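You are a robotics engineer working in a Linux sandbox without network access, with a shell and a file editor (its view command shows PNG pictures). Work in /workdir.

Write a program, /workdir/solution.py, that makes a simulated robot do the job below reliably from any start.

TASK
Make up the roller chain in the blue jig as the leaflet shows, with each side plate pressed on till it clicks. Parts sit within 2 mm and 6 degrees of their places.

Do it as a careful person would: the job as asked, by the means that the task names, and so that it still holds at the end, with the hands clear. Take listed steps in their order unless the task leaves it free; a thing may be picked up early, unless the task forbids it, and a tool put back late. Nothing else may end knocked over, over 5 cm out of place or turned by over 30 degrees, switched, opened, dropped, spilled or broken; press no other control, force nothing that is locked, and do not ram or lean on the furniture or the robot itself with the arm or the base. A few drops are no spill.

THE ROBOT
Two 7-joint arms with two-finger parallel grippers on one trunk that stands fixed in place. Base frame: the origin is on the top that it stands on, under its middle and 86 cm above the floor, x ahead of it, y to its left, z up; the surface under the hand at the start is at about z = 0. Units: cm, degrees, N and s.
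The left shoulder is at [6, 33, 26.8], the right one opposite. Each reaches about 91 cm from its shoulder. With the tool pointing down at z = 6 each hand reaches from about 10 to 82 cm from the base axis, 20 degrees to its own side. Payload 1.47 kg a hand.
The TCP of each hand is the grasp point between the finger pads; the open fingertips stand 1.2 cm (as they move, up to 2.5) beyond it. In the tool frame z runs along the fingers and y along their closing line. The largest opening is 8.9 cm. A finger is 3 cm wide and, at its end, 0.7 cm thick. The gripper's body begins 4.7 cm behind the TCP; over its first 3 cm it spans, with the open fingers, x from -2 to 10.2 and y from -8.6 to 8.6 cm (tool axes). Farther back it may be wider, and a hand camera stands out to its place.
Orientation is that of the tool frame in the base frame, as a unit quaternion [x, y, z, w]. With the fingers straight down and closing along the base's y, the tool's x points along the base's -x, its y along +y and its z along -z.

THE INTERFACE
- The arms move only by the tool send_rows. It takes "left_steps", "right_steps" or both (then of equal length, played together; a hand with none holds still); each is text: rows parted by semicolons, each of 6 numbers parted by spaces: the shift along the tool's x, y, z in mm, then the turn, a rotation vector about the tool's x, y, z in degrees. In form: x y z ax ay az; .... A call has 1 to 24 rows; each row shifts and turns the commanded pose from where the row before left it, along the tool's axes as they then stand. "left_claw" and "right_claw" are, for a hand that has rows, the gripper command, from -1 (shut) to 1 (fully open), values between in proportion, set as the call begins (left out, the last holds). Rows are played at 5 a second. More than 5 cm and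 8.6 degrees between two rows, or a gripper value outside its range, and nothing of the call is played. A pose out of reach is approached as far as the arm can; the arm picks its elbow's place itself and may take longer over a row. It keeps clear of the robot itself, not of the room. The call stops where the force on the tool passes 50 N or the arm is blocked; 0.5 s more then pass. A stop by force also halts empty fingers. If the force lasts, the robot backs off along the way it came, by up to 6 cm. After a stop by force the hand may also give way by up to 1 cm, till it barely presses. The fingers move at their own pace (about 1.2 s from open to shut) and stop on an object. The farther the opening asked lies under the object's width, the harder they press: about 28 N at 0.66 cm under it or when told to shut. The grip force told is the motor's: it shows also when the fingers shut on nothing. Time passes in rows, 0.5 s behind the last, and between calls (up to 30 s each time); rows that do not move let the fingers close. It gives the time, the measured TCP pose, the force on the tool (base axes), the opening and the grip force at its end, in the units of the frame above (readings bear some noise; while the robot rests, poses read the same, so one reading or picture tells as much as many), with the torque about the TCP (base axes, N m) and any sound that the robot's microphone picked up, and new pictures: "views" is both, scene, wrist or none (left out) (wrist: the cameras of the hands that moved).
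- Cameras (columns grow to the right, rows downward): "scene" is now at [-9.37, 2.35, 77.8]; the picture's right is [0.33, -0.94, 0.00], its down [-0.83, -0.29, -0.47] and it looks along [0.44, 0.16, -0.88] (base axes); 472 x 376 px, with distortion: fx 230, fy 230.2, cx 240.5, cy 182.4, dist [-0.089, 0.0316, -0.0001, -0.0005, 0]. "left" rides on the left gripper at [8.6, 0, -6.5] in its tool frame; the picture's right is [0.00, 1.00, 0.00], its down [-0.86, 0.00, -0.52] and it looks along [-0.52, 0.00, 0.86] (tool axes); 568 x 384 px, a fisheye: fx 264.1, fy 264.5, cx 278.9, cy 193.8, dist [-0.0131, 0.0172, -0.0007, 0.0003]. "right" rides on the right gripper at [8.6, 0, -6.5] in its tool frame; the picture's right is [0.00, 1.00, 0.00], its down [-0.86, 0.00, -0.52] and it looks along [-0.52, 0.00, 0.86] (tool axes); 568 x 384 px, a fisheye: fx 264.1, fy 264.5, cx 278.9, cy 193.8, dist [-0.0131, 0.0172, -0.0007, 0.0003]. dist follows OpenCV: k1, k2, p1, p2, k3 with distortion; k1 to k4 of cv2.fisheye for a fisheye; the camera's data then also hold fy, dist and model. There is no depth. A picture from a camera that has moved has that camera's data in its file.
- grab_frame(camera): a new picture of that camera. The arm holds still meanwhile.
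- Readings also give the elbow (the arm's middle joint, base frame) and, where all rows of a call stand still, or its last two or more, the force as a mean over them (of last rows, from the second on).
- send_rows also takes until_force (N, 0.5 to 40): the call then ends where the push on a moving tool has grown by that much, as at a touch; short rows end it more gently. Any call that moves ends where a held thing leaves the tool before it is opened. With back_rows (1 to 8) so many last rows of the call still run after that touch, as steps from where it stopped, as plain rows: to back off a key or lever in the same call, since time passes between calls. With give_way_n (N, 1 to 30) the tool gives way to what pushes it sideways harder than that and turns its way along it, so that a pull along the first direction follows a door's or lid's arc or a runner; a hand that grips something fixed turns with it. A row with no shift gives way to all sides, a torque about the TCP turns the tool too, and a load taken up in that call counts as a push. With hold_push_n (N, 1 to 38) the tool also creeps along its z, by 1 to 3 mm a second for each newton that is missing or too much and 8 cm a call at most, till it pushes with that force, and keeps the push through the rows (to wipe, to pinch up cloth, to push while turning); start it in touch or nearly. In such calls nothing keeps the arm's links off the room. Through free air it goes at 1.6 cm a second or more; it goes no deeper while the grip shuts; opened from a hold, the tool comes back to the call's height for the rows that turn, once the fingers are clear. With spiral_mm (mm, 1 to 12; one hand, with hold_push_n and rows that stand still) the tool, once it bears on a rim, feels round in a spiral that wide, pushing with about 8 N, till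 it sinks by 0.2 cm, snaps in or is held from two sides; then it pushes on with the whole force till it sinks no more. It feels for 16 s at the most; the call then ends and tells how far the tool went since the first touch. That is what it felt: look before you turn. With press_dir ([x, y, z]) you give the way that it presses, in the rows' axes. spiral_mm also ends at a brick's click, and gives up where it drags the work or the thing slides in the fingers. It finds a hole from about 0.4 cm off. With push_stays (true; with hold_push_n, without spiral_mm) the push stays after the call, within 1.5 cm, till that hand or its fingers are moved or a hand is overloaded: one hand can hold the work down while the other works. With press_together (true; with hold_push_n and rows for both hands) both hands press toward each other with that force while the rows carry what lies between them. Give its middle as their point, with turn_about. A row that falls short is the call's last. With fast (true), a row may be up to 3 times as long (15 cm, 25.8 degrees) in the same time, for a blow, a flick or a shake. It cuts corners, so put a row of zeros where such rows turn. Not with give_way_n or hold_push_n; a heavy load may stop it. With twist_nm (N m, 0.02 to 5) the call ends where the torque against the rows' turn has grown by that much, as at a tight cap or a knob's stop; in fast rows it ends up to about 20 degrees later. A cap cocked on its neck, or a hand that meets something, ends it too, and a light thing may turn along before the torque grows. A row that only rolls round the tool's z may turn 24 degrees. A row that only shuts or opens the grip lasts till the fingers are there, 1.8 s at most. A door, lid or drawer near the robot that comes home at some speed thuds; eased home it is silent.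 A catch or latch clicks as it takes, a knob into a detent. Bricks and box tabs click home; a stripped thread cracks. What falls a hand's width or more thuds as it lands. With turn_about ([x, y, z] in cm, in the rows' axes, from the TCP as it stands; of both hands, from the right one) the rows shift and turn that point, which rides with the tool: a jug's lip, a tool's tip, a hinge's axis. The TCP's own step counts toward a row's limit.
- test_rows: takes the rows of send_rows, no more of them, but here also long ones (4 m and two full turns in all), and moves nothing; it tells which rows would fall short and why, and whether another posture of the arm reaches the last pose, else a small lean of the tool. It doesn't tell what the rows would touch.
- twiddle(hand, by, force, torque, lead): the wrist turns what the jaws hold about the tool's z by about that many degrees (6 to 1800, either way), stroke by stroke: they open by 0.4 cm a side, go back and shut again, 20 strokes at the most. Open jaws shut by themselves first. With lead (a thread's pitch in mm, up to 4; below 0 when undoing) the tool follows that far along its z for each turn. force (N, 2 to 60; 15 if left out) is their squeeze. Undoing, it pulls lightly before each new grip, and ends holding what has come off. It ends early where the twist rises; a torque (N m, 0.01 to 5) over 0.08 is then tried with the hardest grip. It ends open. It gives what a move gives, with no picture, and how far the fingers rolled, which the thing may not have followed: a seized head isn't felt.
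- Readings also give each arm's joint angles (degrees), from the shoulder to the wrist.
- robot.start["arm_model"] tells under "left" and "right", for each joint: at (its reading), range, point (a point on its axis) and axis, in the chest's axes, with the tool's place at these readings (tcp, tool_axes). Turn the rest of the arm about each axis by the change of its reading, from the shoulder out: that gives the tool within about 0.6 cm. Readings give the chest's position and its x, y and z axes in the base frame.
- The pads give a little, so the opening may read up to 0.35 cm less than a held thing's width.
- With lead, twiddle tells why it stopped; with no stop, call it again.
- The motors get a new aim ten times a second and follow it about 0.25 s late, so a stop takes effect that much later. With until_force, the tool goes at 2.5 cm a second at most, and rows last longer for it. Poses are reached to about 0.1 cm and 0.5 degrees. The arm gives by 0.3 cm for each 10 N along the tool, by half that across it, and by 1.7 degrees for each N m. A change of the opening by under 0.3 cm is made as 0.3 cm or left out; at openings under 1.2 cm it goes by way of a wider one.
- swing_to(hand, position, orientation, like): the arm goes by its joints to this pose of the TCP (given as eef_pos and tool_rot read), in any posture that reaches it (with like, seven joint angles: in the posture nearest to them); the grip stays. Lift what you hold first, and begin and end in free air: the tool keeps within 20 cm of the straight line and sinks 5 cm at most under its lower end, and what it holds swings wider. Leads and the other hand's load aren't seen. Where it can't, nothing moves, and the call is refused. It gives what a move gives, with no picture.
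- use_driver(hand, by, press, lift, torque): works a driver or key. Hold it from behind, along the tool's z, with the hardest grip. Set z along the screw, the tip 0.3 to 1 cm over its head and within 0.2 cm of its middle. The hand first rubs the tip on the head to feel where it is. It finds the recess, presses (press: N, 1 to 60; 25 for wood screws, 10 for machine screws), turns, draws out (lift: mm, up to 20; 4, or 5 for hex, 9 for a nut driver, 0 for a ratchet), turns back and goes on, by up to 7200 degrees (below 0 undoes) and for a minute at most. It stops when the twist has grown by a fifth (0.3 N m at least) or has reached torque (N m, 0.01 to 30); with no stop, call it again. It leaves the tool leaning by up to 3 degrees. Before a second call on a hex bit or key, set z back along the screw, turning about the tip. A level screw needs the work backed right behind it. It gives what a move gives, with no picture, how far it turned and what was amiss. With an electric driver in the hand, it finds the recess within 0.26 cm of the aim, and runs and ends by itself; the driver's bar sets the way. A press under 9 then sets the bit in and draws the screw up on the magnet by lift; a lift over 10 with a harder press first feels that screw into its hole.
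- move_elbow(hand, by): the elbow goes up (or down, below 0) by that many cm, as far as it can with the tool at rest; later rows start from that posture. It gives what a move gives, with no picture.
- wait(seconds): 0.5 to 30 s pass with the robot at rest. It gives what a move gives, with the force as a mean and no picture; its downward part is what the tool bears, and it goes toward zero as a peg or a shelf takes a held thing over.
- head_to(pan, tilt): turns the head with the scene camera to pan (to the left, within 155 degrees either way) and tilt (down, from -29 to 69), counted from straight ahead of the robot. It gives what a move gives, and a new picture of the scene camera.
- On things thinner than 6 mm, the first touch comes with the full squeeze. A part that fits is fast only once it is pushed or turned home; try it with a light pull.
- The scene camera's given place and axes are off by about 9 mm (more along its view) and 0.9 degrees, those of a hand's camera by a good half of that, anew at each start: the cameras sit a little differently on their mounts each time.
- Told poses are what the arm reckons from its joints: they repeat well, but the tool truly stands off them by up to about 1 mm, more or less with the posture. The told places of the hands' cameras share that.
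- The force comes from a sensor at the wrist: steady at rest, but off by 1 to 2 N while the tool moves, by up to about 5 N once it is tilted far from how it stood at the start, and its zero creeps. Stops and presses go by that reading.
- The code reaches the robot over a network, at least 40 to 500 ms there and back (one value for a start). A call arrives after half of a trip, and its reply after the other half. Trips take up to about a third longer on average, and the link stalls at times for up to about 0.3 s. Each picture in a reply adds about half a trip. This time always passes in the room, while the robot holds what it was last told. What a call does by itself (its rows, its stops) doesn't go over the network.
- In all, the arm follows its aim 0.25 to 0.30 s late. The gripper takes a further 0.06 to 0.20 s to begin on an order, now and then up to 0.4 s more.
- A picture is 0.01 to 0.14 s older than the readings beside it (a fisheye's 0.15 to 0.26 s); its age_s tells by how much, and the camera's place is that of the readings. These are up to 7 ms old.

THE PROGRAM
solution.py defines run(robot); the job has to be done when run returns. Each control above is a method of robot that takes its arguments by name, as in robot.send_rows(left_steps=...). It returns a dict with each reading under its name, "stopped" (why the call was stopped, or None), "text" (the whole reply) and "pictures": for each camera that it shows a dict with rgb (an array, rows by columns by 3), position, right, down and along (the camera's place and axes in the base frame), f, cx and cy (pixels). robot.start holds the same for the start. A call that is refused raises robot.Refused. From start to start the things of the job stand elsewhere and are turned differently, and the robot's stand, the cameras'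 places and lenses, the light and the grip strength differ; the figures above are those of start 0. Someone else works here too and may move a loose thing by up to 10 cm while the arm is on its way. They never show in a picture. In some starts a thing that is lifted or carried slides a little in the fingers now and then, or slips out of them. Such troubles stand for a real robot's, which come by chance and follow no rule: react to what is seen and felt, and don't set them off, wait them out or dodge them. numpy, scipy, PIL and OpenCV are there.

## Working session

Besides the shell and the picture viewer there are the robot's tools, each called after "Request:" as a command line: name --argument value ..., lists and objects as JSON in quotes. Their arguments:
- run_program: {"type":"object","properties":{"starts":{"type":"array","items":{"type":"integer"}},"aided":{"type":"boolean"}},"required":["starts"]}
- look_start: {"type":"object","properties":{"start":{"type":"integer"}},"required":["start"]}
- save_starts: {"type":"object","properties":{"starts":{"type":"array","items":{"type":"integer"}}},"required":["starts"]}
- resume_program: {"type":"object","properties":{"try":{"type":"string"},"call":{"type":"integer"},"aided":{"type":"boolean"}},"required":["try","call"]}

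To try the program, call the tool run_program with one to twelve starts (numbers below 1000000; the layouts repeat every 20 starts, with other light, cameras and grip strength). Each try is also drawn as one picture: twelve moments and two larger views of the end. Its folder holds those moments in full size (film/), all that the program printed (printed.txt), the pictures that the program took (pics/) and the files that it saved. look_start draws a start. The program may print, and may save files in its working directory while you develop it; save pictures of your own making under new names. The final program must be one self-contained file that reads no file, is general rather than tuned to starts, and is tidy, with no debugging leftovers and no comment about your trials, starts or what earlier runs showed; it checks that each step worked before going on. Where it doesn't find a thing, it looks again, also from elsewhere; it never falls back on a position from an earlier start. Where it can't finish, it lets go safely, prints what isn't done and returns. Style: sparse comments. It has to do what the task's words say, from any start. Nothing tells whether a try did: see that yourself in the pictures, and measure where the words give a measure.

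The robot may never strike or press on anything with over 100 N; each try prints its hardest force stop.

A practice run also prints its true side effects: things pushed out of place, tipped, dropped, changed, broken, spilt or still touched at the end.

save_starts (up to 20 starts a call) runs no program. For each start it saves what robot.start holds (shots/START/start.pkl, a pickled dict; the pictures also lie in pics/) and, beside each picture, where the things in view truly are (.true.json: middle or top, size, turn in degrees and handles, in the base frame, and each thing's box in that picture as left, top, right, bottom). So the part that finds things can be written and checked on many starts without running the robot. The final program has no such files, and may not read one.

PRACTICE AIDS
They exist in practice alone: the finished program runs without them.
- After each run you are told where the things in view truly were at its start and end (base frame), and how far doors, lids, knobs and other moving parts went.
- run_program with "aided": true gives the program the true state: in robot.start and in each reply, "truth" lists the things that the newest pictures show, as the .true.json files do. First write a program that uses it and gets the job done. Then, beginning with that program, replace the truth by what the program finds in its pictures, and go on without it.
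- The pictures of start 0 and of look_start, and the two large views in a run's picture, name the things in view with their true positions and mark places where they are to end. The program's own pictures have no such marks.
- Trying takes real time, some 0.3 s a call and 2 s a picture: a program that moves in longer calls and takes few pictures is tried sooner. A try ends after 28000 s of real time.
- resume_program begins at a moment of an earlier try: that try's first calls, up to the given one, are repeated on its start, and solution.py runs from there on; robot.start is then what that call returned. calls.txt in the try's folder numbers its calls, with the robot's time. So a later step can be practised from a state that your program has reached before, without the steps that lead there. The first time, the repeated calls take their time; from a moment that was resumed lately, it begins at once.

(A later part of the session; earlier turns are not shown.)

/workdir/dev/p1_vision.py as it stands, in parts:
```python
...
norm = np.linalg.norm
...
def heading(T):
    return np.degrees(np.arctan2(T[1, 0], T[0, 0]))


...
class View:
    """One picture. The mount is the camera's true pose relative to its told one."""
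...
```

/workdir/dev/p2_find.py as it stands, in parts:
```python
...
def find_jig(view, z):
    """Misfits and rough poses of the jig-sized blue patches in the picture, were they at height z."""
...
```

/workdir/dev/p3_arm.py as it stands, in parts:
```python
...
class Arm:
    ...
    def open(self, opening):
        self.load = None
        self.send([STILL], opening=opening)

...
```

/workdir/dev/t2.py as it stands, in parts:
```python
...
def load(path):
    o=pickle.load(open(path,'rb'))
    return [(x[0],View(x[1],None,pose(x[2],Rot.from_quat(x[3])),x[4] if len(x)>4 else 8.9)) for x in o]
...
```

```bash
cd /workdir && cat > dev/t12.py <<'E'
import pickle,glob,os,json,sys
import numpy as np
src=''.join(l for f in sorted(glob.glob('/workdir/dev/p[1-4]_*.py')) for l in open(f) if not l.rstrip().endswith('#D'))
exec(src)
f=lambda v:' '.join('%4d'%x for x in v)
rows=[]
for s in sorted(int(os.path.basename(d)) for d in glob.glob('shots/*')):
    r=pickle.load(open(f'shots/{s}/start.pkl','rb'))
    truth={}
    for t in glob.glob(f'shots/{s}/pics/*.true.json'):
        d=json.load(open(t)); d=d if isinstance(d,list) else d.get('things',d)
        for x in d: truth[x['name']]=x
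    jig=truth.get('chain jig',{}).get('centre')
    views=[View(p) for p in r['pictures'].values()]
    found=[x for v in views for x in find_jig(v,4.0)]
    if found:
        votes=[sum(0.5-m for m,U in found if norm((U-T)[:3,3])<5)-mis for mis,T in found]
        T=found[int(np.argmax(votes))][1]; est=T[:2,3]; hd=heading(T)
    else: est=None; hd=0
    rows.append(dict(s=s,L=r['left_joint angles'],R=r['right_joint angles'],lp=r['left_eef_pos'],rp=r['right_eef_pos'],jig=jig,est=est,hd=hd,n=len(found),
       stats=[(v.rgb[60:250,150:420].mean(),float(np.median(v.blueness[60:250,150:420])),v.noise) for k,v in zip(r['pictures'],views) if k!='scene'],rot=(r['left_tool_rot'],r['right_tool_rot']),sh=r['arm_model']['left']['point'][0]))
pickle.dump(rows,open('dev/rows.pkl','wb'))
for k in ('L','R','lp','rp'):
    a=np.array([r[k] for r in rows]); print(k,'min',f(a.min(0)),'| max',f(a.max(0)))
print('odd postures')
for r in rows:
    if abs(r['L'][2])>40 or r['L'][6]<120 or abs(r['R'][2])>30 or r['R'][6]>-110 or r['lp'][1]<37 or r['lp'][1]>58: print(r['s'],f(r['lp']),'|',f(r['L']),'|',f(r['rp']),'|',f(r['R']))
from collections import Counter
print(Counter(tuple(r['jig']) if r['jig'] else None for r in rows)); print(Counter(str(r['rot']) for r in rows), Counter(str(r['sh']) for r in rows))
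print('jig finding'); 
for r in rows:
    if r['est'] is None or (r['jig'] and norm(r['est']-r['jig'][:2])>2.5) or abs(r['hd']-90)>6: print(r['s'],r['jig'],r['est'],r['hd'],r['n'])
S=np.array([r['stats'] for r in rows]); ids=np.array([r['s'] for r in rows])
for c in (0,1):
  for j,n in enumerate(('bright','blue','noise')):
    o=np.argsort(S[:,c,j]); print(c,n,[(int(ids[i]),round(float(S[i,c,j]),2)) for i in np.r_[o[:4],o[len(o)//2],o[-4:]]])
print(list(pickle.load(open('shots/0/start.pkl','rb'))['pictures']))
E
python3 dev/t12.py
```

```text
L min  -89  -64  -38  109  -36   69 -148 | max   72  -13   48  141   19  108  158
R min   19   -5    3   79   -7   72 -139 | max   51   21   34  105    0   89 -123
lp min    6   36   27 | max   45   73   38
rp min   31    0   27 | max   52    8   38
odd postures
15   18   70   30 |  -77  -15    5  120    1   74  107 |   38    4   33 |   44    3    4   95    0   80 -131
31   43   50   27 |  -79  -19   48  121   15   71  142 |   39    2   37 |   42    1    4   90    0   87 -133
51   33   36   37 |   60  -55  -34  124  -29  104 -148 |   38    4   31 |   44    4    4   97    0   77 -130
203    6   73   35 |  -86  -15   -1  112    0   82   91 |   31    3   37 |   49   -5    5   98    0   86 -125
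215   33   36   35 |   72  -64  -38  125  -36  108 -139 |   38    7   31 |   46    7    5   94    0   78 -128
228    6   72   35 |  -85  -15   -2  112    0   82   91 |   38    4   36 |   44    4    3   90    0   85 -131
252   18   71   35 |  -89  -15   15  111    4   83  104 |   39    3   35 |   43    2    4   93    0   84 -132
255    6   73   27 |  -83  -14   -4  125   -1   69   92 |   46    1   30 |   32   10    9   91   -1   78 -138
268    6   73   32 |  -86  -15   -2  117    0   78   91 |   38    7   30 |   48    7    3   94    0   77 -128
280   35   55   38 |  -56  -20   15  111    5   88  138 |   38    6   35 |   19    8   34   87   -4   85 -126
Counter({None: 84, (36.3, 21.0, 4.8): 50, (36.3, 31.0, 4.8): 3, (31.3, 26.0, 4.8): 3})
Counter({'([0.0, 1.0, 0.0, 0.0], [0.0, 1.0, 0.0, 0.0])': 33, '([0.0, 1.0, 0.0, 0.0], [-0.001, 1.0, 0.0, 0.0])': 8, '([-0.001, 1.0, 0.0, 0.0], [0.0, 1.0, 0.0, 0.0])': 8, '([-0.001, 1.0, 0.0, 0.0], [-0.001, 1.0, 0.0, 0.0])': 5, '([0.0, 1.0, 0.0, 0.0], [0.001, 1.0, 0.0, 0.0])': 5, '([0.001, 1.0, 0.0, 0.0], [0.0, 1.0, 0.0, 0.0])': 5, '([0.0, 1.0, -0.001, 0.0], [0.0, 1.0, 0.0, 0.0])': 3, '([0.0, 1.0, 0.0, -0.001], [0.0, 1.0, 0.0, 0.0])': 3, '([0.0, 1.0, 0.0, 0.0], [0.0, 1.0, 0.001, 0.0])': 3, '([0.0, 1.0, 0.0, 0.0], [0.0, 1.0, 0.0, 0.001])': 2, '([0.0, 1.0, 0.0, 0.0], [0.001, 1.0, 0.0, -0.001])': 2, '([-0.001, 1.0, -0.001, 0.0], [0.0, 1.0, 0.0, 0.0])': 2, '([0.0, 1.0, 0.0, 0.0], [0.0, 1.0, -0.001, 0.0])': 2, '([-0.001, 1.0, 0.001, 0.0], [0.0, 1.0, 0.0, 0.0])': 2, '([0.0, 1.0, 0.0, 0.001], [0.0, 1.0, 0.0, 0.0])': 2, '([0.0, 1.0, 0.0, 0.0], [0.0, 1.0, -0.001, -0.001])': 2, '([-0.001, 1.0, 0.002, 0.001], [0.0, 1.0, 0.0, 0.0])': 1, '([0.0, 1.0, 0.0, 0.0], [0.0, 1.0, 0.001, 0.001])': 1, '([0.0, 1.0, 0.0, 0.0], [0.002, 1.0, 0.0, -0.001])': 1, '([-0.001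, 1.0, 0.0, -0.001], [0.0, 1.0, 0.0, 0.0])': 1, '([-0.001, 1.0, -0.001, -0.001], [-0.001, 1.0, -0.001, -0.001])': 1, '([0.001, 1.0, 0.0, -0.001], [0.0, 1.0, 0.001, 0.001])': 1, '([0.0, 1.0, -0.001, -0.001], [0.001, 1.0, 0.0, 0.0])': 1, '([0.0, 1.0, 0.0, 0.0], [-0.002, 1.0, -0.002, 0.0])': 1, '([-0.001, 1.0, 0.003, -0.001], [0.0, 1.0, 0.0, 0.0])': 1, '([0.0, 1.0, -0.001, 0.0], [0.001, 1.0, 0.0, 0.0])': 1, '([0.001, 1.0, -0.001, 0.0], [0.001, 1.0, 0.0, 0.0])': 1, '([-0.001, 1.0, 0.0, 0.0], [-0.001, 1.0, -0.001, 0.0])': 1, '([-0.001, 1.0, 0.0, 0.001], [0.0, 1.0, 0.0, 0.0])': 1, '([-0.001, 1.0, -0.001, 0.002], [0.001, 1.0, 0.001, 0.002])': 1, '([-0.001, 1.0, 0.0, 0.0], [0.0, 1.0, 0.001, 0.0])': 1, '([0.0, 1.0, -0.001, -0.001], [-0.001, 1.0, 0.0, 0.0])': 1, '([0.002, 1.0, 0.003, -0.002], [0.0, 1.0, 0.0, 0.0])': 1, '([-0.001, 1.0, 0.0, 0.001], [-0.002, 1.0, 0.0, -0.001])': 1, '([0.0, 1.0, 0.0, 0.0], [-0.001, 1.0, -0.001, 0.0])': 1, '([0.0, 1.0, -0.001, 0.0], [0.0, 1.0, -0.001, 0.0])': 1, '([-0.001, 1.0, 0.0, 0.0], [0.001, 1.0, 0.0, -0.001])': 1, '([0.001, 1.0, 0.0, 0.001], [0.0, 1.0, 0.001, 0.0])': 1, '([0.0, 1.0, 0.001, 0.001], [-0.001, 1.0, 0.0, 0.001])': 1, '([0.0, 1.0, 0.001, -0.001], [0.0, 1.0, 0.0, 0.0])': 1, '([0.001, 1.0, 0.0, 0.0], [0.0, 1.0, 0.001, 0.001])': 1, '([0.0, 1.0, 0.0, 0.0], [-0.001, 1.0, 0.0, 0.001])': 1, '([0.0, 1.0, 0.0, 0.001], [0.0, 1.0, 0.0, 0.001])': 1, '([0.001, 1.0, 0.0, 0.0], [-0.001, 1.0, 0.0, 0.0])': 1, '([0.001, 1.0, 0.0, 0.001], [-0.001, 1.0, 0.0, 0.0])': 1, '([0.0, 1.0, 0.001, 0.0], [0.0, 1.0, 0.0, 0.0])': 1, '([0.001, 1.0, 0.0, -0.001], [0.0, 1.0, -0.001, 0.0])': 1, '([0.0, 1.0, 0.0, 0.0], [0.0, 1.0, 0.0, -0.001])': 1, '([-0.001, 1.0, -0.001, 0.001], [-0.001, 1.0, 0.0, 0.0])': 1, '([0.003, 1.0, 0.003, -0.003], [0.0, 1.0, 0.0, 0.0])': 1, '([0.001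, 1.0, 0.001, 0.001], [-0.001, 1.0, -0.001, 0.0])': 1, '([0.001, 1.0, 0.001, 0.0], [0.0, 1.0, -0.001, 0.0])': 1, '([-0.001, 1.0, -0.001, 0.0], [-0.001, 1.0, 0.0, 0.001])': 1, '([0.001, 1.0, -0.002, 0.001], [0.0, 1.0, 0.001, 0.0])': 1, '([-0.003, 1.0, -0.002, 0.0], [-0.001, 1.0, 0.0, 0.0])': 1, '([-0.001, 1.0, 0.001, -0.001], [0.0, 1.0, 0.0, 0.0])': 1, '([0.001, 1.0, 0.0, -0.001], [0.0, 1.0, 0.0, 0.0])': 1, '([0.0, 1.0, 0.0, 0.0], [0.0, 1.0, 0.002, 0.0])': 1, '([0.0, 1.0, 0.001, 0.0], [0.0, 1.0, 0.0, 0.001])': 1, '([0.001, 1.0, 0.0, -0.003], [0.0, 1.0, 0.0, 0.0])': 1, '([-0.001, 1.0, -0.001, 0.0], [-0.001, 1.0, -0.001, 0.0])': 1, '([0.0, 1.0, 0.0, 0.0], [-0.001, 1.0, 0.001, 0.001])': 1, '([-0.001, 1.0, 0.0, 0.0], [-0.002, 1.0, -0.001, 0.001])': 1, '([0.001, 1.0, 0.001, 0.001], [-0.001, 1.0, 0.0, 0.0])': 1, '([0.0, 1.0, 0.0, 0.001], [-0.001, 1.0, 0.0, 0.0])': 1, '([0.001, 1.0, -0.001, 0.0], [0.0, 1.0, 0.0, 0.0])': 1, '([-0.002, 1.0, -0.001, 0.001], [-0.001, 1.0, 0.0, 0.0])': 1, '([0.0, 1.0, 0.0, 0.001], [-0.001, 1.0, 0.0, 0.001])': 1, '([-0.004, 1.0, 0.0, 0.002], [0.0, 1.0, 0.0, 0.0])': 1}) Counter({'[6.0, 33.0, 0.0]': 140})
jig finding
0 bright [(215, 76.31), (203, 76.39), (71, 80.86), (263, 83.29), (274, 104.78), (298, 139.3), (299, 140.52), (288, 144.22), (216, 149.87)]
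0 blue [(16, -0.5), (10, -0.49), (286, -0.48), (263, -0.46), (36, -0.32), (208, 0.01), (213, 0.02), (288, 0.04), (253, 0.04)]
0 noise [(255, 2.24), (295, 2.33), (247, 2.42), (226, 2.43), (204, 3.2), (2, 4.47), (231, 4.51), (296, 4.55), (11, 4.6)]
1 bright [(0, 78.82), (280, 79.47), (202, 79.94), (272, 80.31), (243, 100.81), (242, 127.38), (15, 127.42), (268, 131.03), (246, 131.4)]
1 blue [(274, -0.57), (26, -0.53), (262, -0.52), (252, -0.52), (292, -0.42), (40, -0.27), (22, -0.26), (235, -0.22), (11, -0.17)]
1 noise [(278, 2.13), (270, 2.16), (25, 2.17), (295, 2.2), (4, 3.03), (211, 4.1), (229, 4.22), (225, 4.44), (201, 4.53)]
['scene', 'right', 'left']
```

```bash
cd /workdir && python3 - <<'E'
import pickle
rows=pickle.load(open('dev/rows.pkl','rb'))
f=lambda v:' '.join('%4d'%x for x in v)
for r in rows: r['jx']=31.3 if r['est'][0]<34.3 else 36.3
for key in (lambda r:-(r['rp'][0]-r['jx']), lambda r:-(r['lp'][0]-r['jx']), lambda r:r['lp'][1]):
    for r in sorted(rows,key=key)[:4]: print(r['s'],r['est'].round(1),f(r['lp']),'|',f(r['L']),'|',f(r['rp']))
    print()
E
```

```text
299 [36.1 21.2]   32   42   35 |  -46  -40   17  128   11   90  147 |   52    0   29
8 [31.4 25.9]   38   51   31 |  -34  -20    4  123    1   77  149 |   46    1   31
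235 [31.8 25.6]   38   44   32 |  -37  -28   14  126    6   81  154 |   46    0   28
255 [31.8 26. ]    6   73   27 |  -83  -14   -4  125   -1   69   92 |   46    1   30

13 [31.2 20.4]   41   48   27 |  -29  -17    4  126    1   70  154 |   39    0   38
200 [31.4 20.3]   41   49   28 |  -60  -20   31  125   11   73  145 |   45    7   27
265 [36.8 20.3]   45   47   29 |  -60  -14   36  118    9   73  152 |   38    7   36
213 [30.6 20.9]   40   51   33 |  -69  -21   33  117   11   80  140 |   38    7   37

51 [36.  20.7]   33   36   37 |   60  -55  -34  124  -29  104 -148 |   38    4   31
215 [32.  26.9]   33   36   35 |   72  -64  -38  125  -36  108 -139 |   38    7   31
7 [36.9 21.2]   34   37   33 |  -47  -41   25  130   16   88  151 |   46    1   30
230 [36.1 21.2]   37   38   30 |  -44  -36   25  132   15   81  154 |   46    3   28
```

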